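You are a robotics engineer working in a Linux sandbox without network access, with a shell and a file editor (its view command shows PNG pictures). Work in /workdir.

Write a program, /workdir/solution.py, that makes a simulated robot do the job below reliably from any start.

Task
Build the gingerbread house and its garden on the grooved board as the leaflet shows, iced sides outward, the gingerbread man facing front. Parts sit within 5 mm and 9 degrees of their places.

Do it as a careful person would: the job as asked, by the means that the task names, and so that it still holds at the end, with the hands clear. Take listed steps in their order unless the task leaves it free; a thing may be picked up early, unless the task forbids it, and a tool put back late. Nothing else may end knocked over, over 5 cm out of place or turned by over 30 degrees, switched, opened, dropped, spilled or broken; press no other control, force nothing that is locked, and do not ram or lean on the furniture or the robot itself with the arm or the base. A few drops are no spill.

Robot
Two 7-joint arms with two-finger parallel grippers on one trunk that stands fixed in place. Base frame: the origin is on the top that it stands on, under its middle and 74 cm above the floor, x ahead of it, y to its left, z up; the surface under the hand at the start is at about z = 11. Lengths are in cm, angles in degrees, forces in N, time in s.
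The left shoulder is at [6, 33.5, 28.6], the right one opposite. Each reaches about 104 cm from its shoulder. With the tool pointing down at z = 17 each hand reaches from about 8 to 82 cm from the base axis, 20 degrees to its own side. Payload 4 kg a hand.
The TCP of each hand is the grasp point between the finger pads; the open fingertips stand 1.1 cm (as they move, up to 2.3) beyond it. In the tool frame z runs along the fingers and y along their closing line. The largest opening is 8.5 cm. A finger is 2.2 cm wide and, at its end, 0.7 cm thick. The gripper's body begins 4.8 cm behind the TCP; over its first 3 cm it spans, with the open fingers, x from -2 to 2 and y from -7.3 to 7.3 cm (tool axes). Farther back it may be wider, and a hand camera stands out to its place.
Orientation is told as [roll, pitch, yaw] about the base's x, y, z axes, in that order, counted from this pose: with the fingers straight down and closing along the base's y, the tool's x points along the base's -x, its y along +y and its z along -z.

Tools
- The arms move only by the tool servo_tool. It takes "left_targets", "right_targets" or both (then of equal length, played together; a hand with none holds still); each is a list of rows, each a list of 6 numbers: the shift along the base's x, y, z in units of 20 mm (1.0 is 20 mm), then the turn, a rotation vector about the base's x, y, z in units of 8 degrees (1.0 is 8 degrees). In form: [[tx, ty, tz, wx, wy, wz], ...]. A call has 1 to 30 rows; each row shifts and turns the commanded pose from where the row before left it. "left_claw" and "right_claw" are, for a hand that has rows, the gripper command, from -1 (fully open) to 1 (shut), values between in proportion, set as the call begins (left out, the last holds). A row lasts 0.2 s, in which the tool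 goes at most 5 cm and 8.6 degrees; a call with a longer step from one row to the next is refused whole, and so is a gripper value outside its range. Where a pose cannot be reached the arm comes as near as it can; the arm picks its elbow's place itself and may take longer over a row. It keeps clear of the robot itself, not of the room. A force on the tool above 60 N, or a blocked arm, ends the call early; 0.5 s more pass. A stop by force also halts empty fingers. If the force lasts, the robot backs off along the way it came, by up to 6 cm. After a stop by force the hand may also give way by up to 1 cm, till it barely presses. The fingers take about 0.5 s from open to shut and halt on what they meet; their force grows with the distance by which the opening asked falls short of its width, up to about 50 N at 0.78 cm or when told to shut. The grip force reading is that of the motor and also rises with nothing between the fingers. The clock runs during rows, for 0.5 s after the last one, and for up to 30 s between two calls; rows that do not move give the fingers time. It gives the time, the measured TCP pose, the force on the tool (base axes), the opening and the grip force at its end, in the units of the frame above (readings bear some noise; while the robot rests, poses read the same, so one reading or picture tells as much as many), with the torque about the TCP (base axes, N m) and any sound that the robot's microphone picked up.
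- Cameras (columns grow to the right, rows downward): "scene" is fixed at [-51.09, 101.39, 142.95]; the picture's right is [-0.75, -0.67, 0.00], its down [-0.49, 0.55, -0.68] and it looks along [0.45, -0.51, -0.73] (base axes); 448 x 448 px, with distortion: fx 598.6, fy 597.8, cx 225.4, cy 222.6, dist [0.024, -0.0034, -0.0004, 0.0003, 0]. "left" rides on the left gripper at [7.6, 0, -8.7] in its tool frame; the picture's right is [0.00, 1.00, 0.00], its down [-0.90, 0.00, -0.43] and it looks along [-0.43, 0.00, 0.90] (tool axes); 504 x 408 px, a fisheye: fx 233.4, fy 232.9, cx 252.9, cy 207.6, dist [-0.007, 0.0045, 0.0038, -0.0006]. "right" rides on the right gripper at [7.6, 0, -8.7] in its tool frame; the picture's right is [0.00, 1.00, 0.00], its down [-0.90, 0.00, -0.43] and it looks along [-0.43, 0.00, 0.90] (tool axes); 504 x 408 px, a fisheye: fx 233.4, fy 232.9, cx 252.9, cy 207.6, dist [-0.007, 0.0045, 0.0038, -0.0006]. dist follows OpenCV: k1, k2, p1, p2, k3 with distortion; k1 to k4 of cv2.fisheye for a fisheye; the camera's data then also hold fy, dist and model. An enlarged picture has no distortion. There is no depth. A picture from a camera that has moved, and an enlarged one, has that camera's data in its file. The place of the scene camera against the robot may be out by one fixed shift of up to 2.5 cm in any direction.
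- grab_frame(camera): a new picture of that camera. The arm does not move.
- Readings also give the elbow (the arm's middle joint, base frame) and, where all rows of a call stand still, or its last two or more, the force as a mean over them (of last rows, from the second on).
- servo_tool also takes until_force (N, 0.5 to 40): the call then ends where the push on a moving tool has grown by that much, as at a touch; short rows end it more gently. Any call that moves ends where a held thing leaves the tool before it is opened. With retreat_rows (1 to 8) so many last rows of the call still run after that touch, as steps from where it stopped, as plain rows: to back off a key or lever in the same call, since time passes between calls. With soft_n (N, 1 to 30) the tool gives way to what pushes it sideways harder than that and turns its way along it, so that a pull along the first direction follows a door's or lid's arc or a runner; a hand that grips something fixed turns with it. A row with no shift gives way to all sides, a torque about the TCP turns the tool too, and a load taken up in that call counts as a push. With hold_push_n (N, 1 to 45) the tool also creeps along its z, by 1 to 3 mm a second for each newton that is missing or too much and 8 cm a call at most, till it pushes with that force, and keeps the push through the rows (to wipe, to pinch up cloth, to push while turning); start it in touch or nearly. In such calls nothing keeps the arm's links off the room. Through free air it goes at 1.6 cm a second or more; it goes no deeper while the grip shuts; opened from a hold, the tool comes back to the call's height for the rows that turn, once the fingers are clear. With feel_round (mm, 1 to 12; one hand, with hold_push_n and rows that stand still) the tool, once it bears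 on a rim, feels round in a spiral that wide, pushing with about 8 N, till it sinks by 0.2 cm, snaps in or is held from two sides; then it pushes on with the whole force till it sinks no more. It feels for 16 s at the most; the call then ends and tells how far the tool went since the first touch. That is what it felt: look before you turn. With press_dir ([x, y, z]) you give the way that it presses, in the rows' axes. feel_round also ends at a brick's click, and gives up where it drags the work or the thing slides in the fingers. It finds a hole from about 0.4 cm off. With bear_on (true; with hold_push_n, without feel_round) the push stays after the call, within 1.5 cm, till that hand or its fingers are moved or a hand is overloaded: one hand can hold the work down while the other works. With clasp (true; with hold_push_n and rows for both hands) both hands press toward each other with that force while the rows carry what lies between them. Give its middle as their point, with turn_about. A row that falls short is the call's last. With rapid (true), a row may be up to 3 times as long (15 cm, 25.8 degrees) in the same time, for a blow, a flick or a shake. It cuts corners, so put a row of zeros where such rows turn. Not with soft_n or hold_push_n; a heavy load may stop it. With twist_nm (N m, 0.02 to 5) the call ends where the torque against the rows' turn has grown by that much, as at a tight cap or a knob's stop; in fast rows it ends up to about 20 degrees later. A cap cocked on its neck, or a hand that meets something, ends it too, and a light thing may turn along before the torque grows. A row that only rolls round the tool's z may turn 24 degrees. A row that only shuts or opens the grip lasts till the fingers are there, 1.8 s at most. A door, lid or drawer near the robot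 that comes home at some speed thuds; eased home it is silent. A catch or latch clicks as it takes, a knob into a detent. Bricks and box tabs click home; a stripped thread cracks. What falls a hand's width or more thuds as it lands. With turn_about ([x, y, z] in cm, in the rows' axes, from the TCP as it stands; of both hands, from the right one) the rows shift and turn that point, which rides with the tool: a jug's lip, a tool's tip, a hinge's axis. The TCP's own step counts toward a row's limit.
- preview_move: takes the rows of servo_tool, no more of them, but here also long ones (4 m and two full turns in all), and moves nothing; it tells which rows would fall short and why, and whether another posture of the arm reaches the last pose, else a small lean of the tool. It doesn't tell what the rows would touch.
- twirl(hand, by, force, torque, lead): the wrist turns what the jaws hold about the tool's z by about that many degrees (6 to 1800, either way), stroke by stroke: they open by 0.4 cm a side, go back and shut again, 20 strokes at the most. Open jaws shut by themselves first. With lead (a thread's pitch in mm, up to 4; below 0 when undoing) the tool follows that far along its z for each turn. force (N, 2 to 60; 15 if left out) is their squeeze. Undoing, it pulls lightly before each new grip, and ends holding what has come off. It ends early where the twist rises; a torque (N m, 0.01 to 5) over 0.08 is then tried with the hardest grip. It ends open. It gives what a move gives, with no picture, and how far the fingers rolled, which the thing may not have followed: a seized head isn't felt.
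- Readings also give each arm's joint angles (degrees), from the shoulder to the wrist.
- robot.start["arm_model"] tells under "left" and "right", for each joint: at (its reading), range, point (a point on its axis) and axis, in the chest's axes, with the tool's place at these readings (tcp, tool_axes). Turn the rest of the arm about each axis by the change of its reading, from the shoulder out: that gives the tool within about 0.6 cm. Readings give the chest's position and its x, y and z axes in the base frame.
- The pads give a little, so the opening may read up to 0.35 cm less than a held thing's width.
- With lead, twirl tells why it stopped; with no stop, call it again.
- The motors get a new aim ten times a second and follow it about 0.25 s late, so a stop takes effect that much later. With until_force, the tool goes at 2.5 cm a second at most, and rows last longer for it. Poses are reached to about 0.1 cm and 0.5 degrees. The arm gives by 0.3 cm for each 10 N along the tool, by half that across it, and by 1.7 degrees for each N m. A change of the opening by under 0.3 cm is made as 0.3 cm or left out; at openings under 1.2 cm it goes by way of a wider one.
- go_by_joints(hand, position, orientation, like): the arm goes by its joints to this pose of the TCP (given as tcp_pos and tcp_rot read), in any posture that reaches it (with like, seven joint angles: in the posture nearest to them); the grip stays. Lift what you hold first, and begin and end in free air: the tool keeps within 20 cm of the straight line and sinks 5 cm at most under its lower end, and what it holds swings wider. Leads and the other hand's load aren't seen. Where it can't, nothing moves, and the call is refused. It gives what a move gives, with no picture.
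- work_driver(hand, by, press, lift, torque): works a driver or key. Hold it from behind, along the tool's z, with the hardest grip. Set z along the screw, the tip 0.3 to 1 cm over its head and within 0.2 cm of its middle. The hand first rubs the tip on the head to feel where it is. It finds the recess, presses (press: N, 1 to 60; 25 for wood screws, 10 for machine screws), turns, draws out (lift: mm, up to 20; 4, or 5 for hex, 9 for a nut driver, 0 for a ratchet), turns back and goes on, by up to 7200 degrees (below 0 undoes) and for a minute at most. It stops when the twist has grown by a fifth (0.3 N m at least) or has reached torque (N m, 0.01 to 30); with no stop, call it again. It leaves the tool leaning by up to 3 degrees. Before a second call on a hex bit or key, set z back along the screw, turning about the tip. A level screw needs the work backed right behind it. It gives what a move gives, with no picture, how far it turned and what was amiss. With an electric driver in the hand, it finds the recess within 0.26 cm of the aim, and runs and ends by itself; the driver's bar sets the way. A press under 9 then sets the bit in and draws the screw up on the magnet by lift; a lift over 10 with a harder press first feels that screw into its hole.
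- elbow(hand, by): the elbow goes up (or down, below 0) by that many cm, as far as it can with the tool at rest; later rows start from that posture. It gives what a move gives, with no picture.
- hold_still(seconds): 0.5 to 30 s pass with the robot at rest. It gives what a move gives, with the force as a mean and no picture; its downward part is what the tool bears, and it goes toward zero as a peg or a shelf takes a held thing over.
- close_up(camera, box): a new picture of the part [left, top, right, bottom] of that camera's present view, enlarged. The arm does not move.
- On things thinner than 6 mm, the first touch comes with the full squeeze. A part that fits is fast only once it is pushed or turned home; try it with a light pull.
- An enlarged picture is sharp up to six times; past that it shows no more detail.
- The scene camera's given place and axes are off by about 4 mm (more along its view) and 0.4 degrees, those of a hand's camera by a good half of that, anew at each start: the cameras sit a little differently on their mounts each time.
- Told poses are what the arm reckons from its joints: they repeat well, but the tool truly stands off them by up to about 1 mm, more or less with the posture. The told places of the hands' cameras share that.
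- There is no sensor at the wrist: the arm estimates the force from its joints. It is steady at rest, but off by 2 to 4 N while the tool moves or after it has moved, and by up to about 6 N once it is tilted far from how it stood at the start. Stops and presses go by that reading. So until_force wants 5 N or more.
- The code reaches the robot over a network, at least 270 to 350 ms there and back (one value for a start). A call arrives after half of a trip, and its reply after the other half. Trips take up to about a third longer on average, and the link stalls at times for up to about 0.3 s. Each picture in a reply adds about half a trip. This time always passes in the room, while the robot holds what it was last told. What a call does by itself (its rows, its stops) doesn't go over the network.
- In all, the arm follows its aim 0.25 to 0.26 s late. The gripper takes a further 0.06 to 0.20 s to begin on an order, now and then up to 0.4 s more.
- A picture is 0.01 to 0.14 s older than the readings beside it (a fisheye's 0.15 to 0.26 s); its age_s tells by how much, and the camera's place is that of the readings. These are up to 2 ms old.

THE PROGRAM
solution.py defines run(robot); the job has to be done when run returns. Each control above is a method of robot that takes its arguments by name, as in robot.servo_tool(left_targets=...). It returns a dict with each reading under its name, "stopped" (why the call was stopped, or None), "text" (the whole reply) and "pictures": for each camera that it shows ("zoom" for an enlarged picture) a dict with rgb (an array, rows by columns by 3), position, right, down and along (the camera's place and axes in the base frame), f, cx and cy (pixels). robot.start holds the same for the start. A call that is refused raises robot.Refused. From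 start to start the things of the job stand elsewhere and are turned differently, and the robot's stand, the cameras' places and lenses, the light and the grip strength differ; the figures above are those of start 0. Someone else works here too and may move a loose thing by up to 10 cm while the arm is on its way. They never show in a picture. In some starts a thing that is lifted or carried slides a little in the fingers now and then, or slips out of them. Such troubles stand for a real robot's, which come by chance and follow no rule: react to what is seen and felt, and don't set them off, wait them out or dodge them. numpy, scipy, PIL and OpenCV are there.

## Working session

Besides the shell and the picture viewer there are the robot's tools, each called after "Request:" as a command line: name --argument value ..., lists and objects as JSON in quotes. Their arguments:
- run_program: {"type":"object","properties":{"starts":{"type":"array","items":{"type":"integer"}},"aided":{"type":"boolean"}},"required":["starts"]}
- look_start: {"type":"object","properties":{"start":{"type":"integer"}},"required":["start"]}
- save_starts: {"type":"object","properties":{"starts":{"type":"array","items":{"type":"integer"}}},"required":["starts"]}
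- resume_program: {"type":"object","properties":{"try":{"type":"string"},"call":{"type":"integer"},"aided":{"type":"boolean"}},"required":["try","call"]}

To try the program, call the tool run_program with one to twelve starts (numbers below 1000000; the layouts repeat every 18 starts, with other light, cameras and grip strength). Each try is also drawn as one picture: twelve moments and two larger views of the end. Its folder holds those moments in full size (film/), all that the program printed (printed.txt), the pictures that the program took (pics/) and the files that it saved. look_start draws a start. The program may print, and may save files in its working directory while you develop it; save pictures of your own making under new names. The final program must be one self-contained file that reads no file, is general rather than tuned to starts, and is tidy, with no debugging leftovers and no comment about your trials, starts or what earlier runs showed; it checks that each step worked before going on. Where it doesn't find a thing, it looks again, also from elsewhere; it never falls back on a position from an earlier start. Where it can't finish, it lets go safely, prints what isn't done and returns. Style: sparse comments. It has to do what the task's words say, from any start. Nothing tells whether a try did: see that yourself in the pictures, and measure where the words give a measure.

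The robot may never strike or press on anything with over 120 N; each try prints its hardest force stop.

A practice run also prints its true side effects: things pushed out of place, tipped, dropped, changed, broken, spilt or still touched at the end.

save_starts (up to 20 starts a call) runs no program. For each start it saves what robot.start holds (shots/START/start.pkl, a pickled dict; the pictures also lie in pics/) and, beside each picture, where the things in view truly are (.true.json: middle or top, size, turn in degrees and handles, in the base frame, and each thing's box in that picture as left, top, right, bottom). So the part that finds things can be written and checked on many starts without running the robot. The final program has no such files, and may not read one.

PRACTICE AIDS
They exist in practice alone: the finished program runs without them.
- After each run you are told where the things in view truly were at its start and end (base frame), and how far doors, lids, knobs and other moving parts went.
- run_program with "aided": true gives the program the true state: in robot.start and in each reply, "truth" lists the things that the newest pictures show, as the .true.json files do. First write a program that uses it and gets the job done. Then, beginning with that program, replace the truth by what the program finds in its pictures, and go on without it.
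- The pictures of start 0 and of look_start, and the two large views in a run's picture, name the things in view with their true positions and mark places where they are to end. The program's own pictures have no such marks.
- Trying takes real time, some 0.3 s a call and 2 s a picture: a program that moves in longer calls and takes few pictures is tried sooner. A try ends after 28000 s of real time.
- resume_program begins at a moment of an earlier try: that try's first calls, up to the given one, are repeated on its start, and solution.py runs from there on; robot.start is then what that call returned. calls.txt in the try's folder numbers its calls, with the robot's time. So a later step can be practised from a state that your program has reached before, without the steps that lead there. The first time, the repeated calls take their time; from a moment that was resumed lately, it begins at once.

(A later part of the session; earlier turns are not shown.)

```bash
cd /workdir; cat src/m5_plan.py
```

```text
# ---------------------------------------------------------------- planning

Grasp = namedtuple("Grasp", "pose width ask wide play cost")
Place = namedtuple("Place", "poses hovers probes lowering")
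Route = namedtuple("Route", "poses over trail")
Plan = namedtuple("Plan", "hand part grasp place target")

FACE_GRIPS = {
    "wall": [(0.0, 6.4, 0.0), (0.0, 7.0, 0.4), (1.0, 7.0, 1.0), (1.8, 7.0, 1.8), (3.0, 6.4, 4.0)],
    "plain gable": [(0.0, 10.7, 0.0)],
    "doorway gable": [(0.0, 10.7, 0.0)],
    "door": [(0.0, 4.0, 0.0), (0.0, 4.5, 0.3), (0.4, 4.6, 0.8)],
    "lower tree": [(0.0, 6.6, 0.0), (0.0, 7.1, 0.3)],
    "upper tree": [(0.0, 8.15, 0.0)],
    "fence": [(0.0, 3.1, 0.0), (0.0, 3.5, 0.3), (1.44, 3.4, 1.0), (2.6, 3.4, 2.0)],
}
ROUGH = 20.0
RIM = TOP - SEAT


@cache
def grasps(kind):
    """Ways to hold a part: the tool's pose in the part's frame, the openings, and how the part can shift.

    The openings asked for squeeze with about 4 N. A ROUGH grasp only serves to set a part aside.
    """
    found = []

    def add(x, z, beyond, yaws, leans, width, ask, tilts, cost=0.0):
        play = np.array([0.4, 0.08, 0.4, tilts[0], 4.0, tilts[1]])
        for yaw, lean in itertools.product(yaws, sorted({sign * lean for lean in leans for sign in (-1, 1)})):
            pose = hand_at((x, 0.0, z), yaw, lean) @ shift(z=beyond + drawn_back(width) - TIP)
            found.append(Grasp(pose, width, ask, min(width + 1.3, WIDEST), play, cost + (lean / 22) ** 2))

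    for offset, z, cost in FACE_GRIPS.get(kind, []):
        for x in sorted({-offset, offset}):
            add(x, z, 1.35, (0, 180), (0, 8, 15, 22, 30, 37, 45), THICK, 0.62, (0.15, 0.15), cost)
    if kind == "fence":
        add(0.0, 2.9, 0.7, (90, 270), (0, 15, 30, 37, 45), 7.2, 7.1, (0.5, 1.0), ROUGH)
    elif kind == "man":
        add(0.0, 6.1, 0.6, (90, 270), (0, 15, 30), 2.0, 1.935, (1.5, 0.5))
    elif kind == "post":
        add(0.0, 5.1, 0.85, range(0, 360, 30), (0, 15, 30, 40), 1.68, 1.525, (3.0, 3.0))
    elif kind == "chimney":
        add(0.0, 3.9, 1.1, (0, 180), (0, 15, 30, 45), 2.8, 2.675, (1.5, 0.5))
        add(0.0, 3.9, 1.1, (90, 270), (0, 15, 30, 45), 4.0, 3.91, (1.5, 0.5), 0.5)
        add(0.0, 3.6, 0.3, (0, 180), (34, 38, 45, 55), 2.8, 2.675, (1.5, 0.5), ROUGH)
        add(0.0, 3.6, 0.3, (90, 270), (34, 38, 45, 55), 4.0, 3.91, (1.5, 0.5), ROUGH)
    elif kind == "roof":
        for lean, beyond in ((0, 0.58), (12, 0.45), (20, 0.33), (27, 0.24)):
            for yaw in range(0, 360, 15):
                add(0.0, 1.55, beyond, [yaw], [lean], 2.12, 2.015, (1.0, 1.5), abs(np.cos(np.radians(yaw))))
    return found


def groove(u, v, yaws, ahead=0.0):
    """A place that a part is lowered into from a hover. Offsets from it are poses in the board's axes.

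    The first probe ends in free air and the others past a rim that could stop the part.
    """
    hover, *probes, seated = (shift(0.0, -ahead, RIM + z) for z in (0.65, 0.25, -0.35, -0.6, -0.85, -1.1))
    return Place([shift(u, v, SEAT) @ turn("z", yaw) for yaw in yaws], [hover], probes, [seated])


def wall_groove(side):
    """A wall goes in clear of the back gable and then slides up to it."""
    place = groove(side * 5.15, 4.5, [side * 90], 0.35)
    return place._replace(lowering=place.lowering + [shift(0.0, 0.1, 0.1)])


def front_groove():
    """The front gable comes down ahead of the walls, so that it does not land on them."""
    place = groove(0.0, -1.14, [0])
    return place._replace(hovers=groove(0.0, 0.0, [], 0.35).hovers + place.hovers)


def fence_groove(side):
    """A fence tips over a rim unfelt, so its inner corner goes in first and slides to the groove's end."""
    place = groove(side * 8.5, -10.8, [0, 180])
    tilted = [shift(side * u, 0.0, RIM + z) @ turn("y", -side * 5.0)
              for u, z in ((0.35, 0.55), (0.35, -0.12), (-0.15, -0.12))]
    return place._replace(probes=tilted + [shift(-side * 0.1, 0.0, RIM - 0.45), place.probes[-1]])


def crossing(side):
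    poses = [shift(side * 10.6, -4.8, SEAT + 1.3) @ turn("z", yaw) for yaw in (-90, 90)]
    return Place(poses, [shift(z=7.0)], [shift(z=z) for z in (3.9, 3.15, 2.6, 2.2)], [shift(z=0.15)])


def slope(side):
    pose = shift(side * 3.49, 4.5, SEAT + 9.62) @ turn("y", side * 39.85)
    up, out = -side * pose[:3, 0], pose[:3, 2]
    return Place([pose, pose @ turn("z", 180)], [shift(*0.5 * up + 1.2 * out)], [],
                 [shift(*0.45 * up + 0.05 * out), shift(*0.05 * up)])


PLACES = {
    "plain gable": [groove(0.0, 10.14, [180])],
    "wall": [wall_groove(-1), wall_groove(1)],
    "doorway gable": [front_groove()],
    "door": [groove(-2.2, -3.39, [-90, 90])],
    "roof": [slope(-1), slope(1)],
    "chimney": [Place([shift(0.0, 7.5, SEAT + 12.0) @ turn("z", yaw) for yaw in (0, 180)],
                      [shift(z=1.05)], [], [shift(z=0.1)])],
    "lower tree": [groove(side * 10.6, -4.8, [0, 180]) for side in (-1, 1)],
    "upper tree": [crossing(-1), crossing(1)],
    "man": [groove(4.2, -6.0, [0])],
    "fence": [fence_groove(-1), fence_groove(1)],
    "post": [groove(side * 2.7, -10.8, range(0, 360, 30)) for side in (-1, 1)],
}
IN_RACK = groove(0.0, 0.0, [])
ON_TABLE = Place([], [shift(z=1.0)], [], [shift(z=0.05)])
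ELBOW_ROOM = Shape([rod(10.0, 0.0, 5.0)])


def ready(hand):
    return hand_at((42.0, SIDE[hand] * 19.0, 38.0), 180)


def backed(tool):
    return tool @ shift(z=-4.5)


def raised(tool):
    return shift(z=2.5) @ tool


def let_go(grasp):
    return round(min(grasp.width + 0.9, WIDEST), 1)


def hand_with(opening, part=None, held=None):
    """The solids of a hand and of the part that it holds, in the tool frame."""
    return [(gripper(opening), np.eye(4))] + ([(part.shape, held)] if part else [])


def room(keys, bodies, solids, enough=0.1):
    """The least clearance of the bodies on their way through the keys; less than enough ends the check."""
    least = 2.0
    for tool, (shape, pose) in itertools.product(keys[:1] + (paced(keys, 0.3) if keys[1:] else []), bodies):
        least = min(least, carry(tool @ pose, shape.corners)[:, 2].min(), clearance(shape, tool @ pose, solids))
        if least < enough:
            break
    return least


def after(joints, trip):
    return joints | {hand: route.trail[-1] for move in trip for hand, route in move.items()}


class Planner:
    """Chooses hand, grasp and place for a part, and finds clear routes for the hands.

    spare widens all margins while a plan is chosen, so that it still holds when things turn out a little otherwise.
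    """

    def __init__(self, arms, scene):
        self.arms, self.scene = arms, scene
        self.failures, self.spare = Counter(), 0.0

    # ---- poses

    def station(self):
        """Where a held part is shown to the other hand's camera."""
        return carry(self.scene.board, (0.0, -6.5, 22.5))

    def shown(self, part, held):
        tool = hand_at((0.0, 0.0, 0.0), 180)
        return shift(*(self.station() - carry(tool @ held, part.shape.middle))) @ tool

    def overhead(self):
        return hand_at(carry(self.scene.board, (0.0, -3.0, 25.0)), 180)

    def lookouts(self, hand):
        """Poses from which the hand's camera overlooks its side of the table."""
        side, rack = SIDE[hand], self.scene.racks[hand][:3, 3]
        return [hand_at(rack + [-7.0, side * 2.0, 32.0], side * 90), hand_at(rack + [-7.0, 0.0, 30.0], side * 270, 12),
                ready(hand), hand_at((40.0, side * 40.0, 32.0), 180 + side * 30, 15),
                hand_at((28.0, side * 12.0, 32.0), side * 40, 15)]

    def rests(self, hand):
        """Where the free hand can watch from, best first, and then where it only keeps out of the way."""
        station, side, poses = self.station(), SIDE[hand], []
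        best = np.degrees(np.arccos(np.clip((28.0 - station[0]) / 29.0, 0.0, 0.5)))
        for bearing, distance, height in ((best, 29, 13.5), (best, 38, 18), (40, 34, 24), (best + 20, 36, 20)):
            tool = hand_at((0.0, 0.0, 0.0), side * bearing + 180, 35 - (height - 13.5))
            eye = station + carry(turn("z", side * bearing), (distance, 0.0, height))
            poses.append(shift(*(eye - (tool @ MOUNT)[:3, 3])) @ tool)
        for bearing, distance in ((15, 36), (45, 28), (75, 26), (110, 26)):
            place = carry(shift(*self.arms[hand].shoulder) @ turn("z", side * bearing), (distance, 0.0, 14.0))
            poses.append(hand_at(place, side * bearing + 180))
        return [tool for tool in poses
                if self.strain(hand, tool) < np.inf and room([tool], hand_with(WIDEST), self.scene.solids()) > 1.5]

    def hover(self, plan, offset, held):
        """The tool's pose that holds the part at an offset from its place."""
        anchor = frame(self.scene.board[:3, :3], plan.target[:3, 3])
        return anchor @ offset @ inverse(anchor) @ plan.target @ inverse(held)

    def way_down(self, plan, held):
        place = plan.place
        keys = [self.hover(plan, offset, held) for offset in place.hovers + place.probes[:-1] + place.lowering]
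        return [raised(keys[0]), *keys]

    # ---- routes

    def apart(self, trails):
        """Whether the arms keep clear of each other as they run through their postures together."""
        for step in range(max(map(len, trails.values()))):
            left, right = (self.arms[hand].balls(trails[hand][:step + 1][-1]) for hand in HANDS)
            gaps = np.linalg.norm(left[:, None] - right, axis=2) - BALL_RADII - BALL_RADII[:, None]
            if gaps.min() < 0.5 + self.spare:
                return False
        return True

    def links_clear(self, hand, trail):
        """Whether the arm stays over the table and off the mast."""
        y0, y1 = self.scene.table()[2:]
        x, y, _ = np.concatenate([self.arms[hand].balls(joints)[4:] for joints in trail[::2]]).T
        return min(y.min() - y0 - 3.0, y1 + 11.0 - y.max(), np.hypot(x, y).min() - 8.0) > self.spare

    def follow(self, hand, joints, poses):
        return self.arms[hand].follow(joints, poses, 1.0 + 2.5 * self.spare)

    def strain(self, hand, tool):
        """A cost for the posture that reaches a pose; infinite if none does."""
        arm = self.arms[hand]
        joints = arm.posture(tool)
        slack = arm.slack(joints)
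        if slack < 1.0 + 2.0 * self.spare or abs(joints[0]) > 135.0:
            return np.inf
        return max(0.0, 15.0 - slack) / 8 + max(0.0, 60.0 - joints[3]) / 15 + (abs(joints[6]) + abs(joints[4])) / 200

    def escapes(self, hand, tool, bodies, solids, ceiling):
        """Poses above the ceiling that lie in a clear straight line from the tool's."""
        rise = ceiling - min(carry(tool @ pose, shape.corners)[:, 2].min() for shape, pose in bodies)
        if rise <= 0.0:
            return [tool]
        margin = min(0.5 + 0.3 * self.spare, room([tool], bodies, solids, -np.inf) - 0.2 + 0.1 * self.spare)
        ways = [(0.0, 0.0), *[tool[:2, 2] / tool[2, 2]] * int(-0.99 < tool[2, 2] < -0.4),
                *circle(0.6, corners=8), *circle(1.3, corners=8)]
        ends = (shift(x * rise, y * rise, rise) @ tool for x, y in ways)
        return list(itertools.islice((end for end in ends if self.strain(hand, end) < np.inf
                                      and room([tool, end], bodies, solids, margin) >= margin), 4))

    def route(self, hand, joints, lead, goals, bodies, without=None):
        """A way through the lead poses, over the top of things and down through the goals, or None.

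        Route.over counts the poses before the way down. The part given as without isn't in the way.
        """
        arm, solids = self.arms[hand], self.scene.solids(without)
        lead = [arm.forward(joints)[0], *lead]
        if len(lead + goals) == 2 and close(lead[0], goals[0], 1.0):
            return Route([], 0, [joints])
        opening, closing = (paced(keys, 0.35) if keys[1:] else [] for keys in (lead, goals))
        tops = [carry(part.pose, part.shape.corners)[:, 2].max() for part in self.scene.parts if part.place]
        for ceiling in (max([13.0, *tops]) + 2.0, 22.0, 29.0):
            firsts, lasts = (self.escapes(hand, tool, bodies, solids, ceiling) for tool in (lead[-1], goals[0]))
            for first in firsts * bool(lasts):
                rise = self.follow(hand, joints, opening + paced([lead[-1], first]))
                for last in lasts * bool(rise):
                    sweep = arm.sweep(rise[-1], last)
                    poses = opening + paced([lead[-1], first, *sweep])
                    descent = paced([last, goals[0]], 0.8) * (last is not goals[0]) + closing
                    trail = self.follow(hand, joints, poses + descent)
                    if trail and self.links_clear(hand, trail) and all(
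                            room([tool], bodies, solids) > 0.45 + 0.25 * self.spare for tool in paced([first, *sweep])):
                        return Route(poses + descent, len(poses), trail)
        return None

    def trip(self, joints, hand, route, onward=()):
        """Moves that take a hand along its route, and the other one clear of the postures that follow; or None.

        A move holds the routes that the hands run together.
        """
        other, ahead = OTHER[hand], [route.trail[-1], *onward]
        for rest in self.rests(other):
            way = self.apart({hand: ahead, other: [self.arms[other].posture(rest)]}) and self.route(
                other, joints[other], [], [rest], hand_with(WIDEST))
            if way and self.apart({hand: ahead, other: way.trail[-1:]}):
                own, others = {hand: route}, {other: way}
                for trip in ([own | others], [others, own], [own, others]):
                    if all(self.apart({each: move[each].trail if each in move else [after(joints, trip[:index])[each]]
                                       for each in HANDS}) for index, move in enumerate(trip)):
                        return trip
        return None

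    def fetching(self, plan, joints):
        """The trip to above the part, and the postures at the station with it (or just above its home); or None."""
        hand, part, grasp = plan[:3]
        tool, held = part.pose @ grasp.pose, inverse(grasp.pose)
        there = self.route(hand, joints[hand], [], [backed(tool), tool], hand_with(grasp.wide), part)
        goal = self.shown(part, held) if plan.place.poses else raised(tool)
        back = there and self.route(hand, there.trail[-1], [raised(tool)][:len(plan.place.poses)], [goal],
                                    hand_with(grasp.width, part, held), part)
        above = back and Route(there.poses[:there.over], there.over, there.trail[:there.over + 1])
        trip = above and self.trip(joints, hand, above, there.trail[there.over:] + back.trail)
        return trip and (trip, after(joints, trip) | {hand: back.trail[-1]})

    def bringing(self, plan, joints, held):
        """The trip that brings the held part to the first hover over its place, or None."""
        hand, part, grasp = plan[:3]
        keys = self.way_down(plan, held)
        route = self.route(hand, joints[hand], [], keys[:2], hand_with(grasp.width, part, held), part)
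        onward = route and self.follow(hand, route.trail[-1], paced([*keys[1:], backed(keys[-1])]))
        return onward and self.trip(joints, hand, route, onward)

    # ---- choosing

    def vacancies(self, kind):
        return [place for place in PLACES[kind] if all(part.place is not place for part in self.scene.parts)]

    def destinations(self, hand, part):
        """The part's free places on the board, as (cost, place, pose)."""
        return [((part.kind != "post") * 0.3 * rank, place, self.scene.board @ pose)
                for place in self.vacancies(part.kind) for rank, pose in enumerate(place.poses)]

    def asides(self, hand, part):
        """Places from which the part would be easier to take: its rack's far groove, or open spots on the table."""
        scene, solids = self.scene, self.scene.solids(part)
        if part.home in HANDS:
            target = scene.racks[part.home] @ shift(z=0.4)
            free = clearance(part.shape, target, scene.part_solids()) > 1.0
            return [(0.0, IN_RACK, target)] * int(free)
        x0, x1, y0, y1 = scene.table() + [8, -8, 8, -8]
        spots = sorted((abs(np.hypot(*(self.arms[hand].shoulder[:2] - (x, y))) - 42.0) / 5, x, y)
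                       for x in np.arange(max(x0, 10.0), x1, 4.0) for y in np.arange(y0, y1, 4.0))
        spots = itertools.islice((spot for spot in spots if clearance(ELBOW_ROOM, shift(*spot[1:]), solids) > 0), 4)
        return [(cost, ON_TABLE, shift(x, y) @ turn("z", heading(part.pose) + yaw))
                for cost, x, y in spots for yaw in range(0, 360, 45)] * (part.kind in LOOSE)

    def options(self, kind, destinations):
        """Plans for a part of that kind that the arms reach, with their costs."""
        for hand, part in itertools.product(HANDS, self.scene.waiting(kind)):
            def cost(pose, grasp):
                across = SIDE[hand] * carry(inverse(self.scene.board), pose[:3, 3])[0]
                return np.clip(across / 5, 0.0, 3.0) + self.strain(hand, pose @ grasp.pose)

            ends = destinations(hand, part)
            for grasp in grasps(kind):
                first = grasp.cost + cost(part.pose, grasp) + 3.0 * self.failures[hand, id(part), id(grasp)]
                for extra, place, target in ends * int(first < np.inf):
                    total = first + extra + cost(target, grasp)
                    if total < np.inf and not (place.poses and grasp.cost >= ROUGH):
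                        yield total, Plan(hand, part, grasp, place, target)

    def pick_room(self, plan):
        tool, solids = plan.part.pose @ plan.grasp.pose, self.scene.solids(plan.part)
        return min(room([tool, backed(tool)], hand_with(plan.grasp.wide), solids),
                   room([tool, raised(tool)], hand_with(plan.grasp.width), solids))

    def put_room(self, plan):
        keys, solids = self.way_down(plan, inverse(plan.grasp.pose)), self.scene.solids(plan.part)
        return min(room([keys[-1], backed(keys[-1])], hand_with(let_go(plan.grasp)), solids),
                   room(keys[::-1], hand_with(plan.grasp.width), solids))

    def in_sight(self, plan):
        """Whether the hand's camera has a free view of the part at its place."""
        eye = (plan.target @ plan.grasp.pose @ MOUNT)[:3, 3]
        ray = np.linspace(eye, carry(plan.target, plan.part.shape.middle), 50)[:-8]
        return all(shape.gap(carry(inverse(pose), ray)) > 0.0 for shape, pose in self.scene.part_solids(plan.part))

    def choose(self, options, joints):
        """The easiest plan with room to spare, else with less, and its first trip; None if there is none."""
        options, known = sorted(options, key=lambda option: option[0]), {}

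        def once(key, work, *arguments):
            if (work, key) not in known:
                known[work, key] = work(*arguments)
            return known[work, key]

        for margin, surcharge in ((0.5, 2.5), (0.3, 5.0), (0.12, 9.0), (0.12, np.inf)):
            for cost, plan in options:
                pick = plan.hand, id(plan.part), id(plan.grasp)
                put = *pick, id(plan.target)
                if cost > options[0][0] + surcharge:
                    break
                if surcharge < np.inf and not once(put, self.in_sight, plan):
                    continue
                if once(pick, self.pick_room, plan) >= margin and once(put, self.put_room, plan) >= margin:
                    fetch = once(pick, self.fetching, plan, joints)
                    if fetch and once(put, self.bringing, plan, fetch[1], inverse(plan.grasp.pose)):
                        return plan, fetch[0]
        return None

    def plan(self, kind, joints, destinations):
        self.spare = 1.0
        chosen = self.choose(self.options(kind, destinations), joints)
        self.spare = 0.0
        return chosen
```

```bash
cd /workdir; cat src/m6_job.py
```

```text
# ---------------------------------------------------------------- the job

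ASIDES = [(0.0, 0.0), (0.0, 0.0), (0.0, 0.16), (0.0, -0.16), (0.18, 0.0), (-0.18, 0.0),
          (0.18, 0.16), (-0.18, -0.16), (0.18, -0.16), (-0.18, 0.16), (0.0, 0.3), (0.0, -0.3)]
RESTS_ON = {"roof": ("plain gable", "doorway gable", "wall"), "chimney": ("roof",), "upper tree": ("lower tree",)}


def report(*words):
    pass


class Builder:
    """plan is that of the part in the fingers, if there is one, and held is that part's pose in the tool frame."""

    def __init__(self, robot):
        self.rig = Rig(robot)
        self.scene = Scene(self.rig.arms)
        self.planner = Planner(self.rig.arms, self.scene)
        self.errors = {}
        self.plan = self.held = self.origin = None

    # ---- moving

    def move(self, hand, keys, pace, opening=None, **options):
        rig = self.rig
        rig.move({hand: paced([rig.aims[hand], *keys], pace)}, {} if opening is None else {hand: opening}, **options)
        self.check(hand, keys[-1])

    def check(self, hand, goal):
        if self.rig.stopped or not self.rig.at(hand, goal):
            raise Trouble(self.rig.stopped or "the hand fell short")

    def travel(self, trip, openings=None):
        if not trip:
            raise Trouble("there is no clear way")
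        for move in trip:
            paths = {hand: route.poses for hand, route in move.items() if route.poses}
            if paths:
                self.rig.move(paths, {hand: gap for hand, gap in (openings or {}).items() if hand in paths}, rest=1)
            for hand, path in paths.items():
                self.check(hand, path[-1])

    def go(self, hand, goal):
        """Takes a hand to the goal, with the part that it holds or else open."""
        joints, plan = self.rig.joints, self.plan
        bodies = hand_with(plan.grasp.width, plan.part, self.held) if plan else hand_with(WIDEST)
        route = self.planner.route(hand, joints[hand], [], [goal], bodies, plan and plan.part)
        self.travel(route and self.planner.trip(joints, hand, route),
                    {each: WIDEST for each in HANDS if not (plan and each == hand)})

    def get_ready(self):
        """Brings both hands in over the table, from wherever they start."""
        rig, paths = self.rig, {}
        for hand, arm in rig.arms.items():
            joints, keys = rig.joints[hand].copy(), [rig.tools[hand]]
            x, y = keys[0][:2, 3] - arm.shoulder[:2]
            outward = SIDE[hand] * np.degrees(np.arctan2(y, x))
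            if outward > 25.0:
                for index, by in [(1, -np.clip(joints[1], -10.0, 10.0))] * 4 + [(0, outward - 15.0)] * 4:
                    joints[index] += by / 4
                    keys.append(arm.forward(joints)[0])
            paths[hand] = paced(keys + [lifted(keys[-1], 38.0)], 0.6)
        rig.move(paths)
        for hand in sorted(HANDS, key=lambda each: SIDE[each] * rig.tools[each][1, 3]):
            rig.jump(hand, ready(hand))

    def regroup(self, hands):
        """Raises empty hands and unwinds their arms."""
        rig, planner = self.rig, self.planner
        for hand in sorted(hands, key=lambda each: SIDE[each] * rig.tools[each][1, 3]):
            bodies = hand_with(round(float(rig.opening[hand]), 1))
            ends = planner.escapes(hand, rig.tools[hand], bodies, self.scene.solids(), 30.0)
            if not ends:
                raise Trouble("a hand is hemmed in")
            if not rig.at(hand, ends[0]):
                rig.move({hand: paced([rig.aims[hand], ends[0]], 0.6)})
            if rig.tools[hand][2, 3] < 25.0:
                raise Trouble("a hand is hemmed in")
            rig.jump(hand, ready(hand))

    def stuck(self, hand):
        return not any(self.planner.route(hand, self.rig.joints[hand], [], [rest], hand_with(WIDEST))
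                       for rest in self.planner.rests(hand)[::-1])

    # ---- looking

    def survey(self):
        rig, scene = self.rig, self.scene
        views = {hand: [rig.look(hand)] for hand in HANDS}
        if not scene.find_fixtures([views[hand][0] for hand in HANDS]):
            rig.move({hand: paced([rig.aims[hand], shift(-4.0, 0.0, 8.0) @ rig.aims[hand]]) for hand in HANDS}, rest=1)
            views = {hand: [*views[hand], rig.look(hand)] for hand in HANDS}
            if not scene.find_fixtures(views["left"] + views["right"]):
                raise Trouble("the board and the racks are not in view")
        for index in range(2):
            rig.move({hand: paced([rig.aims[hand], *arm.sweep(rig.joints[hand], self.planner.lookouts(hand)[index])])
                      for hand, arm in rig.arms.items()}, rest=1)
            for hand in HANDS:
                views[hand].append(rig.look(hand))
        rig.mounts, scene.board = calibrate(views, scene.board)
        for hand in HANDS:
            for view in views[hand]:
                view.pose = view.tool @ rig.mounts[hand]
        views = views["left"] + views["right"]
        scene.measure_fixtures(views)
        for kind, count in LOOSE.items():
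            scene.find_loose(kind, views, scene.table() + [1, -1, 1, -1], count)
        for kind in LOOSE:
            self.look_for(kind)

    def look_for(self, kind):
        """Searches the table from one lookout after another for the missing parts of that kind."""
        scene, views = self.scene, []
        lookouts = zip(*([(hand, tool) for tool in self.planner.lookouts(hand)] for hand in HANDS))
        for hand, tool in itertools.chain(*lookouts):
            if scene.missing(kind) <= 0:
                return
            with suppress(Trouble):
                self.go(hand, tool)
            views += [self.rig.look(each) for each in HANDS]
            scene.find_loose(kind, views, scene.table() + [1, -1, 1, -1], scene.missing(kind))
            report("look_for", kind, scene.missing(kind))

    def register(self, hand, view):
        """Measures the error of the hand's told pose against the board."""
        view.hide(self.scene.robot + self.scene.part_solids())
        seen = fit(BOARD, self.scene.board, [view], [0.15, 0.15, 0.15, 0.25, 0.25, 0.25], [0.5, 0.3, 0.15])
        error = self.scene.board @ inverse(seen.pose) if seen.found > 25 and seen.share > 0.5 else np.eye(4)
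        self.errors[hand] = (view.tool, error)
        report("register", hand, view, seen)

    def watch(self, hand, part):
        """Both cameras' views of a part by a hand, and that hand's true pose."""
        rig, scene, other = self.rig, self.scene, OTHER[hand]
        own = rig.look(hand)
        if self.plan:
            part.pose = own.tool @ self.held
        self.register(hand, own)
        if other not in self.errors or not rig.at(other, self.errors[other][0]):
            self.register(other, rig.look(other, carry(scene.board, BOARD.corners)))
        margin = np.concatenate([1.2 * np.eye(3), -1.2 * np.eye(3)])
        side = rig.look(other, (carry(part.pose, part.shape.corners)[:, None] + margin).reshape(-1, 3))
        for each, view in ((hand, own), (other, side)):
            view.pose = self.errors[each][1] @ view.pose
            view.hide(scene.part_solids(part))
        return [own, side], self.errors[hand][1] @ own.tool

    def overlook(self, hand):
        """Both cameras' views of all that is on the board, with this hand above it."""
        self.go(hand, self.planner.overhead())
        points = carry(self.scene.board, [*BOARD.corners, (0.0, 7.5, 18.0)])
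        views = [self.rig.look(each, points) for each in HANDS]
        for each, view in zip(HANDS, views):
            self.register(each, view)
            view.pose = self.errors[each][1] @ view.pose
        return views

    # ---- picking

    def choose(self, kind):
        """A plan for a part of that kind: to build it in, or else to set it where it is easier to take."""
        planner = self.planner
        if not self.scene.waiting(kind):
            self.look_for(kind)
        if not self.scene.waiting(kind):
            raise Trouble("it is nowhere to be seen")
        chosen = not any(map(self.stuck, HANDS)) and planner.plan(kind, self.rig.joints, planner.destinations)
        if not chosen:
            self.regroup(HANDS)
            chosen = (planner.plan(kind, self.rig.joints, planner.destinations)
                      or planner.plan(kind, self.rig.joints, planner.asides))
        if not chosen:
            raise Trouble("there is no way to reach it")
        return chosen

    def fetch(self, plan, trip):
        rig, scene = self.rig, self.scene
        hand, part, grasp = plan[:3]
        planned = part.pose
        report("plan", plan)
        self.travel(trip, {hand: 0.0, OTHER[hand]: WIDEST})
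        if rig.opening[hand] > 0.3:
            rig.move({}, {hand: 0.0}, rest=1)
        scene.find_again(part, rig.look(hand), near=False)
        report("again", part, planned)
        if part.shape.miss(part.pose, planned) > 1.0:
            raise Trouble("it has been moved")
        self.move(hand, [backed(part.pose @ grasp.pose)], 0.8, grasp.wide, rest=1)
        before = part.pose
        if not scene.find_again(part, rig.look(hand), near=True):
            scene.parts.remove(part)
            raise Trouble("it is gone")
        report("near", part, before)
        if part.shape.miss(part.pose, planned) > 1.2:
            raise Trouble("it has been moved")
        tool = part.pose @ grasp.pose
        try:
            self.move(hand, [backed(tool), tool], 0.3)
            self.grip(hand, grasp)
        except Trouble:
            self.withdraw(hand, grasp.wide)
            raise
        if plan.place is IN_RACK:
            plan = plan._replace(target=plan.target @ inverse(planned) @ part.pose)
        self.plan, self.held, self.origin = plan, inverse(grasp.pose), part.pose
        self.move(hand, [raised(tool)], 0.25)

    def grip(self, hand, grasp):
        """Closes the fingers just enough to hold a biscuit without crushing it."""
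        rig = self.rig
        for less in (0.0, 0.02, 0.09):
            rig.move({}, {hand: grasp.ask - less}, rest=2)
            report("grip", hand, grasp)
            if rig.stopped or rig.opening[hand] > grasp.width + 0.15:
                rig.move({hand: []}, rest=3)
                report("grip", hand, grasp)
            if rig.squeeze[hand] > 1.5:
                return
            rig.move({}, {hand: grasp.wide}, rest=1)
        raise Trouble("there is nothing between the fingers")

    def withdraw(self, hand, opening):
        rig = self.rig
        rig.move({}, {hand: opening}, rest=2)
        rig.move({hand: paced([rig.aims[hand], backed(rig.aims[hand])], 0.3)})

    def show(self):
        """Brings the part before the other hand's camera and measures how it lies in the fingers."""
        hand, part, grasp = self.plan[:3]
        self.go(hand, self.planner.shown(part, self.held))
        views, tool = self.watch(hand, part)
        prior, fits = tool @ inverse(grasp.pose), []
        for swing, first in ((0, 3), (0, 0), (-12, 0), (12, 0), (-25, 0), (25, 0)):
            fits.append(fit(part.shape, tool @ turn("y", swing) @ self.held, views, grasp.play * [1, 1, 1, 1, 3, 1],
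                            [0.9, 0.6, 0.35, 0.25, 0.17, 0.12][first:], grasp.pose, prior))
            seen = max(fits, key=lambda each: each.found)
            if not first and seen.share > 0.7:
                break
        report("inspect", self.plan, views, seen, prior)
        if seen.share < 0.35:
            raise Trouble("it is not seen in the fingers")
        self.held = inverse(tool) @ seen.pose

    # ---- placing

    def steer(self, offsets, pace, aside=(0.0, 0.0)):
        """Takes the part through offsets from its place, as far as the fingers have room."""
        hand, part, grasp, place, target = self.plan
        plan, keys = self.plan._replace(target=target @ shift(*aside)), []
        error = self.errors[hand][1] if place.poses else np.eye(4)
        bodies, solids = hand_with(let_go(grasp)), self.scene.solids(part)
        for offset in offsets:
            tools = [shift(z=short) @ self.planner.hover(plan, offset, self.held) for short in np.arange(0.0, 0.9, 0.1)]
            keys.append(inverse(error) @ next((tool for tool in tools if room([tool], bodies, solids) > 0.1), tools[0]))
        self.rig.move({hand: paced([self.rig.aims[hand], *keys], pace)})
        report("steer", self.plan, keys[-1], self.held)
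        self.check(hand, keys[-1])
        return self.rig.force[hand][2]

    def as_held(self, sighting, floor=-1.0, slides=(0.0,)):
        """The part's fit in a sighting, free to have shifted in the fingers."""
        (views, tool), (_, part, grasp, _, _) = sighting, self.plan
        return max((fit(part.shape, shift(z=slide) @ tool @ self.held, views, grasp.play, [0.6, 0.35, 0.2, 0.12],
                        grasp.pose, floor=floor) for slide in slides), key=lambda each: each.found)

    def take_aim(self):
        """Measures the hovering part against the board."""
        hand, part, grasp = self.plan[:3]
        views, tool = sighting = self.watch(hand, part)
        seen = fit(part.shape, tool @ self.held, views, np.minimum(grasp.play, [0.12, 0.08, 0.12, 0.5, 0.5, 0.5]),
                   [0.4, 0.25, 0.15, 0.1], frame(grasp.pose[:3, :3], part.shape.middle))
        loose = self.as_held(sighting)
        report("hover", self.plan, views, seen, tool @ self.held, loose)
        better = 1.3 * seen.found + 8
        if 0.3 * seen.expected > better or (loose.found > better and part.shape.miss(loose.pose, seen.pose) > 0.45):
            raise Trouble("it has shifted in the fingers")
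        self.held = inverse(tool) @ seen.pose

    def feel_in(self):
        """Lowers the part by steps; where a rim stops it, tries again a little aside. Gives that and the free force."""
        place = self.plan.place
        for aside in ASIDES:
            free = self.steer([place.hovers[-1], place.probes[0]], 0.15, aside)
            for offset in place.probes[1:]:
                force = self.steer([offset], 0.06, aside)
                report("felt", aside, force - free)
                if force > free + 2.3:
                    break
            else:
                return aside, free
            self.steer(place.hovers[-1:], 0.15, aside)
        raise Trouble("it does not go in")

    def make_up_slide(self, aside, free):
        """A rim may have pushed the part up in the fingers: looks how far, and lowers it by as much."""
        hand, part, _, place, _ = self.plan
        views, tool = sighting = self.watch(hand, part)
        seen = self.as_held(sighting, 1.0, (0.0, 0.6))
        slide = (carry(seen.pose, part.shape.middle) - carry(tool @ self.held, part.shape.middle))[2]
        report("probe", self.plan, views, seen, tool @ self.held, slide, self.rig.force[hand][2] - free)
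        if slide > 0.25:
            self.held = inverse(tool) @ shift(z=min(slide, 0.9) - 0.1) @ tool @ self.held
            if self.steer(place.probes[-1:], 0.06, aside) > free + 2.3:
                raise Trouble("it does not go in")

    def lower(self):
        place, aside = self.plan.place, (0.0, 0.0)
        for index, offset in enumerate(place.hovers * bool(place.poses)):
            if index:
                self.steer([offset], 0.1)
            self.take_aim()
        if place.probes:
            aside, free = self.feel_in()
            if place.poses:
                self.make_up_slide(aside, free)
        self.steer(place.lowering, 0.08, aside)

    def put(self):
        """Takes the held part to where its plan ends, and lets go."""
        rig, planner, plan = self.rig, self.planner, self.plan
        hand, part, grasp, place, target = plan
        if place.poses:
            self.show()
        self.travel(planner.bringing(plan, rig.joints, self.held)
                    or planner.bringing(plan, rig.joints, inverse(grasp.pose)))
        try:
            self.lower()
        except Trouble:
            top = planner.way_down(plan, self.held)[0][2, 3]
            rig.move({hand: paced([rig.aims[hand], lifted(rig.aims[hand], top)], 0.2)})
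            raise
        self.plan, part.pose = None, target
        self.withdraw(hand, let_go(grasp))
        if place.poses:
            part.home, part.place = "board", place
            if not self.sits(part, self.watch(hand, part)[0]) or part.kind == "fence":
                self.review([part], hand)
        elif place is ON_TABLE:
            part.home = "table"

    def put_back(self):
        """Lets go of the held part where it came from, or else where it can stand."""
        plan, part = self.plan, self.plan.part
        ends = [(0.0, ON_TABLE if part.kind in LOOSE else IN_RACK, self.origin)] * (part.home != "board")
        for _, place, target in ends + self.planner.asides(plan.hand, part)[:8]:
            self.plan = plan._replace(place=place, target=target)
            with suppress(Trouble):
                return self.put()
            if self.plan is None:
                return None
        self.plan = plan
        raise Trouble("there is nowhere to put it down")

    # ---- checking

    def sits(self, part, views):
        """Whether a part that was built in is still at its place, as far as the views can tell."""
        part.seen = self.scene.find_on_board(part, [view.hide(self.scene.part_solids(part)) for view in views])
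        middle = shift(*part.shape.middle)
        report("released", part, views, part.seen, part.pose)
        return part.seen.expected < 20 or (
            part.seen.share > 0.3 and part.shape.miss(part.seen.pose, part.pose) < 0.9
            and close(part.pose @ middle, part.seen.pose @ middle, 0.5, 8.0))

    def review(self, parts, hand):
        """Looks at the parts from above. One that is off its place waits there to be taken again."""
        views = self.overlook(hand)
        for part in [part for part in parts if not self.sits(part, views)]:
            report("off", part.kind)
            if any(each.place and part.kind in RESTS_ON.get(each.kind, ()) for each in self.scene.parts):
                print(f"The {part.kind} may be off its place.")
            elif part.seen.share > 0.3:
                part.pose, part.place = part.seen.pose, None
            else:
                self.scene.parts.remove(part)

    # ---- the whole

    def step(self, kind, setbacks):
        """Builds one part in, or sets it aside. One that keeps failing is put back, to be taken in another way."""
        if self.plan is None:
            plan, trip = self.choose(kind)
            self.planner.failures[plan.hand, id(plan.part), id(plan.grasp)] += setbacks > 1
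            self.fetch(plan, trip)
        elif setbacks % 4 == 0:
            self.put_back()
            return
        elif self.stuck(OTHER[self.plan.hand]):
            self.regroup([OTHER[self.plan.hand]])
        self.put()

    def complete(self, kind):
        setbacks = 0
        for _ in range(12):
            if not self.planner.vacancies(kind):
                return
            try:
                self.step(kind, setbacks)
            except Trouble as trouble:
                report("trouble", trouble)
                setbacks += 1
                if self.plan and self.rig.squeeze[self.plan.hand] < 0.7:
                    self.plan.part.pose, self.plan = self.origin, None
        if self.plan:
            self.put_back()

    def build(self):
        """Goes through the leaflet's steps, and once more for what the review finds amiss."""
        for _ in range(2):
            for kind in PLACES:
                if not any(map(self.planner.vacancies, RESTS_ON.get(kind, ()))):
                    self.complete(kind)
            hand = min(HANDS, key=lambda each: np.linalg.norm(self.rig.tools[each] - self.planner.overhead()))
            self.review([part for part in self.scene.parts if part.place], hand)
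            if not any(map(self.planner.vacancies, PLACES)):
                break


def run(robot):
    builder = Builder(robot)
    try:
        builder.get_ready()
        builder.survey()
        builder.build()
    except Trouble as trouble:
        print("Stopped:", trouble)
    if builder.scene.parts and builder.plan is None:
        with suppress(Trouble):
            builder.regroup(HANDS)
    undone = [kind for kind in PLACES for _ in builder.planner.vacancies(kind)]
    print("Not in place: " + ", ".join(undone) if undone else "The house and its garden are built.")
```

```bash
cd /workdir; cat dev/wrap.py dev/mk.sh dev/f.sh dev/u6.py dev/u7.py dev/core.py; ls dev runs
```

```text
# ================= development wrapper
import pickle as _pk, time as _tm, traceback as _tb
LIMIT = 99
_log, _notes, _snaps, _B = [], [], [], [None]
class _Done(Exception): pass
class _Rec:
    def __init__(s, robot): s._r, s.start, s.Refused = robot, robot.start, robot.Refused
    def __getattr__(s, name):
        def call(**k):
            try: r = getattr(s._r, name)(**k)
            except s._r.Refused as e:
                _log.append((name, k, dict(refused=str(e)))); raise
            q = dict(r); q['pictures'] = {c: {a: b for a, b in p.items() if a != 'rgb'} for c, p in r.get('pictures', {}).items()}
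            _log.append((name, k, q)); return r
        return call
def _f(v, n=2): return '(' + ' '.join(f'{x:.{n}f}' for x in np.ravel(v)) + ')'
def _d(a, b):
    d = difference(a, b); return _f(d[:3]) + _f(np.degrees(d[3:]), 1)
def _truth(shape, pose):
    for n, k, r in _log[::-1]:
        if r.get('truth'):
            c = carry(pose, shape.middle); t = min(r['truth'], key=lambda t: np.linalg.norm(c - t['centre']))
            return f" T {t['name'][:9]}{_f(_B[0].scene.board[:3,:3].T @ (t['centre'] - c), 2)} y{wrap(t['yaw']-heading(pose)):.0f} t{t['tilt']}" if np.linalg.norm(c - t['centre']) < 3 else ''
    return ''
def _force(h): return _f(next(r for n, k, r in _log[::-1] if h + '_wrist_force' in r)[h + '_wrist_force'], 1)
def report(tag, *a):
    b = _B[0]; rig = b.rig; s = ''
    if tag == 'plan':
        p = a[0]; s = f"== {p.part.kind} {p.hand} g{_f(p.grasp.pose[:3,3],1)} z{_f(p.grasp.pose[:3,2])} at {_f(p.part.pose[:2,3],0)} to {_f((inverse(b.scene.board)@p.target)[:2,3],1)} j{_f(rig.joints[p.hand],0)}"
    elif tag in ('again', 'near'): s = _d(a[1], a[0].pose) + _truth(a[0].shape, a[0].pose)
    elif tag == 'sighted': s = f"{a[2].found}/{a[2].expected}"
    elif tag == 'grip': s = f"{rig.opening[a[0]]:.2f} {rig.squeeze[a[0]]:.1f}N F{_force(a[0])} {rig.stopped or ''}"
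    elif tag == 'register': s = f"{a[0]} {a[2].found}/{a[2].expected} {_d(b.scene.board, a[2].pose)}"
    elif tag in ('inspect', 'hover', 'probe', 'released', 'verify'):
        p, views, seen, ref = a[:4]
        if tag == 'released': p = Plan('left', p, None, None, None); s = p.part.kind[:7] + ' '
        s += f"{seen.found}/{seen.expected} {_d(ref, seen.pose)} sd{_f(np.sqrt(np.diag(seen.covariance))[:3])}{_truth(p.part.shape, seen.pose)}" + (f" g{rig.opening[p.hand]:.2f}/{rig.squeeze[p.hand]:.1f}" if p.grasp else '')
        if tag == 'hover': s += f" L{a[4].found}"
        if tag == 'probe': s += f" RISE {a[4]:.2f} dF {a[5]:.1f}"
    elif tag == 'felt': s = f'{a[0]} {a[1]:.1f}' + (' MISS' if a[1] > 2.3 else '')
    elif tag == 'steer':
        p, goal, held = a; s = _d(goal @ held, rig.tools[p.hand] @ held) + f" F{_force(p.hand)} {rig.stopped or ''}"
    else: s = ' '.join(map(str, a))
    if _log and _log[-1][2].get('heard'): s += f" HEARD {_log[-1][2]['heard']}"
    t = next((r['time_s'] for n, k, r in _log[::-1] if 'time_s' in r), 0)
    _notes.append(f'{len(_log)} {t:.0f}s {tag} {s}')
    if HOOK: HOOK(tag, *a)
HOOK = None
_init, _fetch, _run = Builder.__init__, Builder.choose, run
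def _init2(s, robot): _B[0] = s; _init(s, robot)
def _fetch2(s, kind):
    sc = s.scene
    if sum(p.place is not None for p in sc.parts) >= LIMIT: raise _Done()
    _snaps.append(dict(call=len(_log), board=sc.board, leaflet=sc.leaflet, racks=dict(sc.racks), mounts=s.rig.mounts, kind=kind,
        parts=[(p.kind, p.pose, p.home, None if p.place is None else [x is p.place for x in PLACES[p.kind]].index(True)) for p in sc.parts]))
    return _fetch(s, kind)
Builder.__init__, Builder.choose = _init2, _fetch2
INJECT, _tried, _off, _insert, _hover = [], set(), [None], Builder.feel_in, Planner.hover
def _insert2(s):
    key = round(s.rig.robot.start['left_tcp_pos'][0], 2)
    if key in INJECT and s.plan.place.probes and id(s.plan.place) not in _tried:
        rng = np.random.default_rng(len(_tried) + int(key * 100)); _tried.add(id(s.plan.place))
        d = np.zeros(3); d[1 if s.plan.part.kind in ('wall', 'plain gable', 'doorway gable') or rng.random() < .6 else 0] = rng.choice([-1, 1]) * rng.choice([.15, .2, .3])
        report('inject', d); _off[0] = s.plan.target[:3, :3] @ d
    try: return _insert(s)
    finally: _off[0] = None
def _hover2(s, *a): return _hover(s, *a) if _off[0] is None else shift(*_off[0]) @ _hover(s, *a)
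Builder.feel_in, Planner.hover = _insert2, _hover2
SKIP = ()
_complete = Builder.complete
def _complete2(s, kind):
    if kind in SKIP: return
    return _complete(s, kind)
Builder.complete = _complete2
def run(robot):
    try: _run(_Rec(robot))
    except _Done: pass
    except Exception: print(_tb.format_exc()[-700:])
    finally:
        print('placed', sum(p.place is not None for p in _B[0].scene.parts))
        if type(robot).__name__ != 'Replay':
            _pk.dump(dict(log=_log, snaps=_snaps, start={k: ({c: {a: b for a, b in p.items() if a != 'rgb'} for c, p in v.items()} if k == 'pictures' else v) for k, v in robot.start.items()}), open('log.pkl', 'wb'))
            open('notes.txt', 'w').write('\n'.join(_notes) + '\n')
#!/bin/bash
cd /workdir; cat src/m*.py dev/wrap.py > solution.py; [ -n "$1" ] && echo "$1" >> solution.py; python3 -m py_compile solution.py && echo built; date
f () 
{ 
    sed -E 's/ sd\([^)]*\)//; s/-0\.00/0.00/g; s/([ (-])0\.([0-9])/\1.\2/g; s/ j\(.*//' | cut -d' ' -f1,3- | cut -c1-130
}
from core import *
from multiprocessing import Pool
S=pickle.load(open('dev/scenes.pkl','rb'))
def make(st):
    start=pickle.load(open(f'shots/{st}/start.pkl','rb')); arms={h:Arm(h,start) for h in HANDS}
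    sc=Scene(arms); d=S[st]; sc.board,sc.leaflet,sc.racks=d['board'],d['leaflet'],d['racks']; sc.parts=[Part(k,p,h or 'table') for k,p,h in d['parts']]
    return arms,sc,Planner(arms,sc)
def home(arms,pl):
    T={h:hand_at((42.0, SIDE[h] * 19.0, 38.0), 180) for h in HANDS}
    return {h:arms[h].toward(arms[h].posture(T[h]),T[h]) for h in HANDS}
def idx(pl,arms,h,q): 
    t=arms[h].forward(q[h])[0]; return int(np.argmin([np.linalg.norm(t-r) for r in pl.rests(h)]))
def sim(st):
    arms,sc,pl=make(st); q=home(arms,pl); out=[]; T=time.time(); rows=0
    for kind in PLACES:
        n=0
        while pl.vacancies(kind) and n<4:
            n+=1; t=time.time(); mark=''; r=None
            if all(any(pl.route(h,q[h],[],[x],hand_with(8.5)) for x in pl.rests(h)) for h in HANDS): r=pl.plan(kind,q,pl.destinations)
            if r is None: q=home(arms,pl); r=pl.plan(kind,q,pl.destinations); mark='J'
            if r is None: r=pl.plan(kind,q,pl.asides); mark='A'
            if r is None: out.append(f'{kind}:FAIL'); break
            p,trip=r; h=p.hand; o=OTHER[h]; g=p.grasp; held=inverse(g.pose); rm=min(pl.pick_room(p),pl.put_room(p))
            pl.spare=1.0; trip,q2=pl.fetching(p,q); pl.spare=0.0; i=idx(pl,arms,o,q2)
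            if p.place.poses:
                t2=pl.trip(q2,h,Route([],0,[q2[h]])); q2=after(q2,t2) if t2 else q2; mark+='' if t2 else '?'
            k=idx(pl,arms,o,q2); t3=pl.bringing(p,q2,held); keys=pl.way_down(p,held)
            if not t3: out.append(f'{kind}:NOBRING'); break
            q=after(q2,t3); j=idx(pl,arms,o,q); q[h]=pl.follow(h,q[h],paced([*keys[1:],backed(keys[-1])]))[-1]
            rows+=sum(max(len(x.poses) for x in m.values()) for m in trip+t3)
            p.part.pose=p.target
            if p.place.poses: p.part.place,p.part.home=p.place,'board'
            lean=np.degrees(np.arccos(-g.pose[2,2]))
            out.append(f"{kind[:2]}{h[0].upper()}{mark}"+(f"{lean:.0f}" if lean>1 else '')+('e' if g.width==7.2 else '')+(f'r{i}{k}{j}' if i or j or k else '')+(f'm{rm:.2f}' if rm<.3 else '')+(f"[{time.time()-t:.0f}s]" if time.time()-t>8 else '')+(f"x{(g.pose@shift(z=1))[0,3]:.1f}" if abs((g.pose@shift(z=1))[0,3])>.3 and g.width==THICK else '')+('' if pl.in_sight(p) else 'B')+(f"@{p.target[:2,3].round()}" if p.place is ON_TABLE else ''))
    return f"{st} {' '.join(out)} {rows} {time.time()-T:.0f}s"
if __name__=='__main__':
    with Pool(2) as P:
        for x in P.imap(sim,eval(sys.argv[1]) if len(sys.argv)>1 else range(18)): print(x,flush=True)
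# why does planning fail: u7.py start kind which [min_room] [N]
from u6 import *
def stage(st,kind,which):
    arms,sc,pl=make(st)
    for k,places in PLACES.items():
        if k==kind: return arms,sc,pl
        for place in places:
            t=sc.board@place.poses[0]; p=min(sc.waiting(k),key=lambda p:np.linalg.norm(p.pose[:3,3]-t[:3,3])); p.pose,p.place,p.home=t,place,'board'
def name(s):
    for n,v in list(globals().items()):
        if v is s and n.isupper(): return n
    return next((k for k,v in SHAPES.items() if v is s),'?')
def worst(keys,bodies,solids): return min((room(keys,bodies,[s],-9),name(s[0])) for s in solids)
def gname(g):
    p=g.pose@shift(z=1); return f"x{p[0,3]:.1f},{p[2,3]:.1f} y{heading(g.pose@DOWN):.0f} l{np.degrees(np.arctan2(-g.pose[2,0],-g.pose[2,2])):.0f}"
def why(pl,hand,q,lead,goals,bodies,part):
    arm=pl.arms[hand]; solids=pl.scene.solids(part); lead=[arm.forward(q)[0],*lead]; closing=paced(goals,.35) if goals[1:] else []; out=set()
    for ceiling in (19.1,22,29):
        firsts,lasts=(pl.escapes(hand,t,bodies,solids,ceiling) for t in (lead[-1],goals[0]))
        if not firsts: out.add('nofirst')
        if not lasts: out.add('nolast')
        for first in firsts:
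            rise=pl.follow(hand,q,paced([*lead,first]))
            if not rise: out.add('rise'); continue
            for last in lasts:
                sweep=arm.sweep(rise[-1],last); poses=paced([*lead,first,*sweep]); trail=pl.follow(hand,q,poses+paced([last,goals[0]],.8)+closing)
                if not trail: out.add('follow' if not pl.follow(hand,q,poses) else 'followdown')
                elif not pl.links_clear(hand,trail): out.add('links')
                else: w=worst([first,*sweep],bodies,solids); out.add(f'sweep{w[1][:3]}')
    return ','.join(out)
if __name__=='__main__':
    st,kind,which=int(sys.argv[1]),sys.argv[2],int(sys.argv[3]); lim=float(sys.argv[4]) if len(sys.argv)>4 else 0; N=int(sys.argv[5]) if len(sys.argv)>5 else 14
    arms,sc,pl=stage(st,kind,which); q=home(arms,pl); part=sc.waiting(kind)[which]; pl.spare=1.0
    print(kind,part.pose[:2,3],round(heading(part.pose)),'board',sc.board[:2,3])
    for hand in HANDS:
        rows=[]
        for g in sorted(grasps(kind),key=lambda g:g.cost):
            tool=part.pose@g.pose
            pr=min(worst([tool,backed(tool)],hand_with(g.wide),sc.solids(part)),worst([tool,raised(tool)],hand_with(g.width),sc.solids(part)))
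            if pr[0]<lim or pl.strain(hand,tool)==np.inf: continue
            ok=''
            if pr[0]>.12:
                there=pl.route(hand,q[hand],[],[backed(tool),tool],hand_with(g.wide),part); b=hand_with(g.width,part,inverse(g.pose))
                if not there: ok='there:'+why(pl,hand,q[hand],[],[backed(tool),tool],hand_with(g.wide),part)
                else:
                    ends=pl.asides(hand,part); p=Plan(hand,part,g,*ends[0][1:]); f=pl.fetching(p,q)
                    if not f: ok='trip'
                    else:
                        p=min((Plan(hand,part,g,*e[1:]) for e in ends),key=lambda p:pl.strain(hand,p.target@g.pose))
                        ok=f'put{pl.put_room(p):.1f} s{pl.strain(hand,p.target@g.pose):.1f} '+('OK' if pl.bringing(p,f[1],inverse(g.pose)) else 'bring:'+why(pl,hand,f[1][hand],[],pl.way_down(p,inverse(g.pose))[:2],b,part))
            rows.append(f"[{gname(g)} {pr[0]:.1f}{pr[1][:3] if pr[0]<.5 else ''} {ok}]")
            if len(rows)>=N: break
        print(' ',hand,' '.join(rows))
import glob,pickle,sys,time
for f in sorted(glob.glob('/workdir/src/m*.py')): exec(compile(open(f).read(),f,'exec'))
np.set_printoptions(precision=3,suppress=True,linewidth=170)
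sys.path.insert(0,'/workdir/dev')
from lg import mont,save
def load(run): return pickle.load(open(f'/workdir/runs/{run}/log.pkl','rb'))
def overlay(view,items,z=2,crop=None):
    im=cv2.resize(np.clip(view.rgb*255,0,255).astype(np.uint8),None,fx=z,fy=z,interpolation=cv2.INTER_CUBIC)
    hid=cv2.resize(view.hidden,None,fx=z,fy=z,interpolation=cv2.INTER_NEAREST)>0
    im[hid]=(im[hid]*0.7+np.array([50,0,70])).astype(np.uint8)
    for shape,pose in items:
        P,px,n=visible_outline(view,shape,pose)
        if not len(P): continue
        o,c=edge_offsets(view.layer(shape.colour),px,n,3)
        for p,oo,cc in zip(px,o,c):
            cv2.circle(im,tuple(np.round(((p+.5)*z-.5)*8).astype(int)),8 if z>1 else 4,(0,0,255) if abs(oo)<1.5 and cc>.07 else (255,0,255),-1,shift=3)
    return im
dev:
a.png
b.png
base.py
c.png
core.py
e1.py
e2.py
f.sh
g1.py
g2.py
g3.py
g4.py
g5.py
kin.py
layouts.json
lg.py
m_left0.png
m_left1.png
m_right0.png
m_right1.png
m_scene0.png
m_scene1.png
mk.sh
mont.py
old013
old014
rect.py
replay.py
scenes.pkl
survey.py
t1.py
t10.py
t2.py
t3.py
t4.py
t5.py
t6.py
t7.py
t8.py
t9.py
u1.py
u2.py
u3.py
u4.py
u5.py
u6.py
u7.py
u8.py
v1.py
v2.py
v3.py
v4.py
vw.py
w1.py
w2.py
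w3.py
w4.py
w5.py
wrap.py
x1.py
x2.py
x3.py
x4.py
x5.py
x6.py
y1.py
y2.py
y3.py
y4.py

runs:
002_start1
003_start11
004_start11
005_start11
006_start11
007_start0
007_start1
007_start14
007_start15
007_start6
007_start7
008_start11
008_start12
008_start17
008_start5
009_start11
009_start17
010_start0
010_start1
010_start10
010_start11
010_start2
010_start3
010_start4
010_start5
010_start6
010_start7
010_start8
010_start9
011_start12
011_start13
011_start14
011_start15
011_start16
011_start17
012_start0
012_start11
012_start3
013_start0
013_start10
013_start11
013_start16
013_start2
013_start3
013_start5
013_start8
014_start0
014_start1
014_start11
014_start12
014_start16
014_start17
014_start2
014_start3
014_start8
014_start9
015_start1
015_start12
015_start16
015_start2
015_start3
015_start9
016_start1
016_start12
016_start16
016_start2
016_start3
016_start5
016_start9
017_start14
```

```bash
cd /workdir; (time python3 dev/u7.py 7 chimney 0 -0.3 16) 2>&1 | tail -8
```

```text
chimney [  4.652 -41.861] 64 board [21.359 -6.049]
  left 
  right [x-0.6,4.4 y0 l34 1.5 there:links] [x-0.6,4.4 y0 l38 -0.1SUR ] [x-0.0,4.2 y90 l45 -0.3COL ] [x-0.0,4.1 y90 l55 -0.2COL ]

real	0m6.980s
user	0m6.824s
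sys	0m0.104s
```

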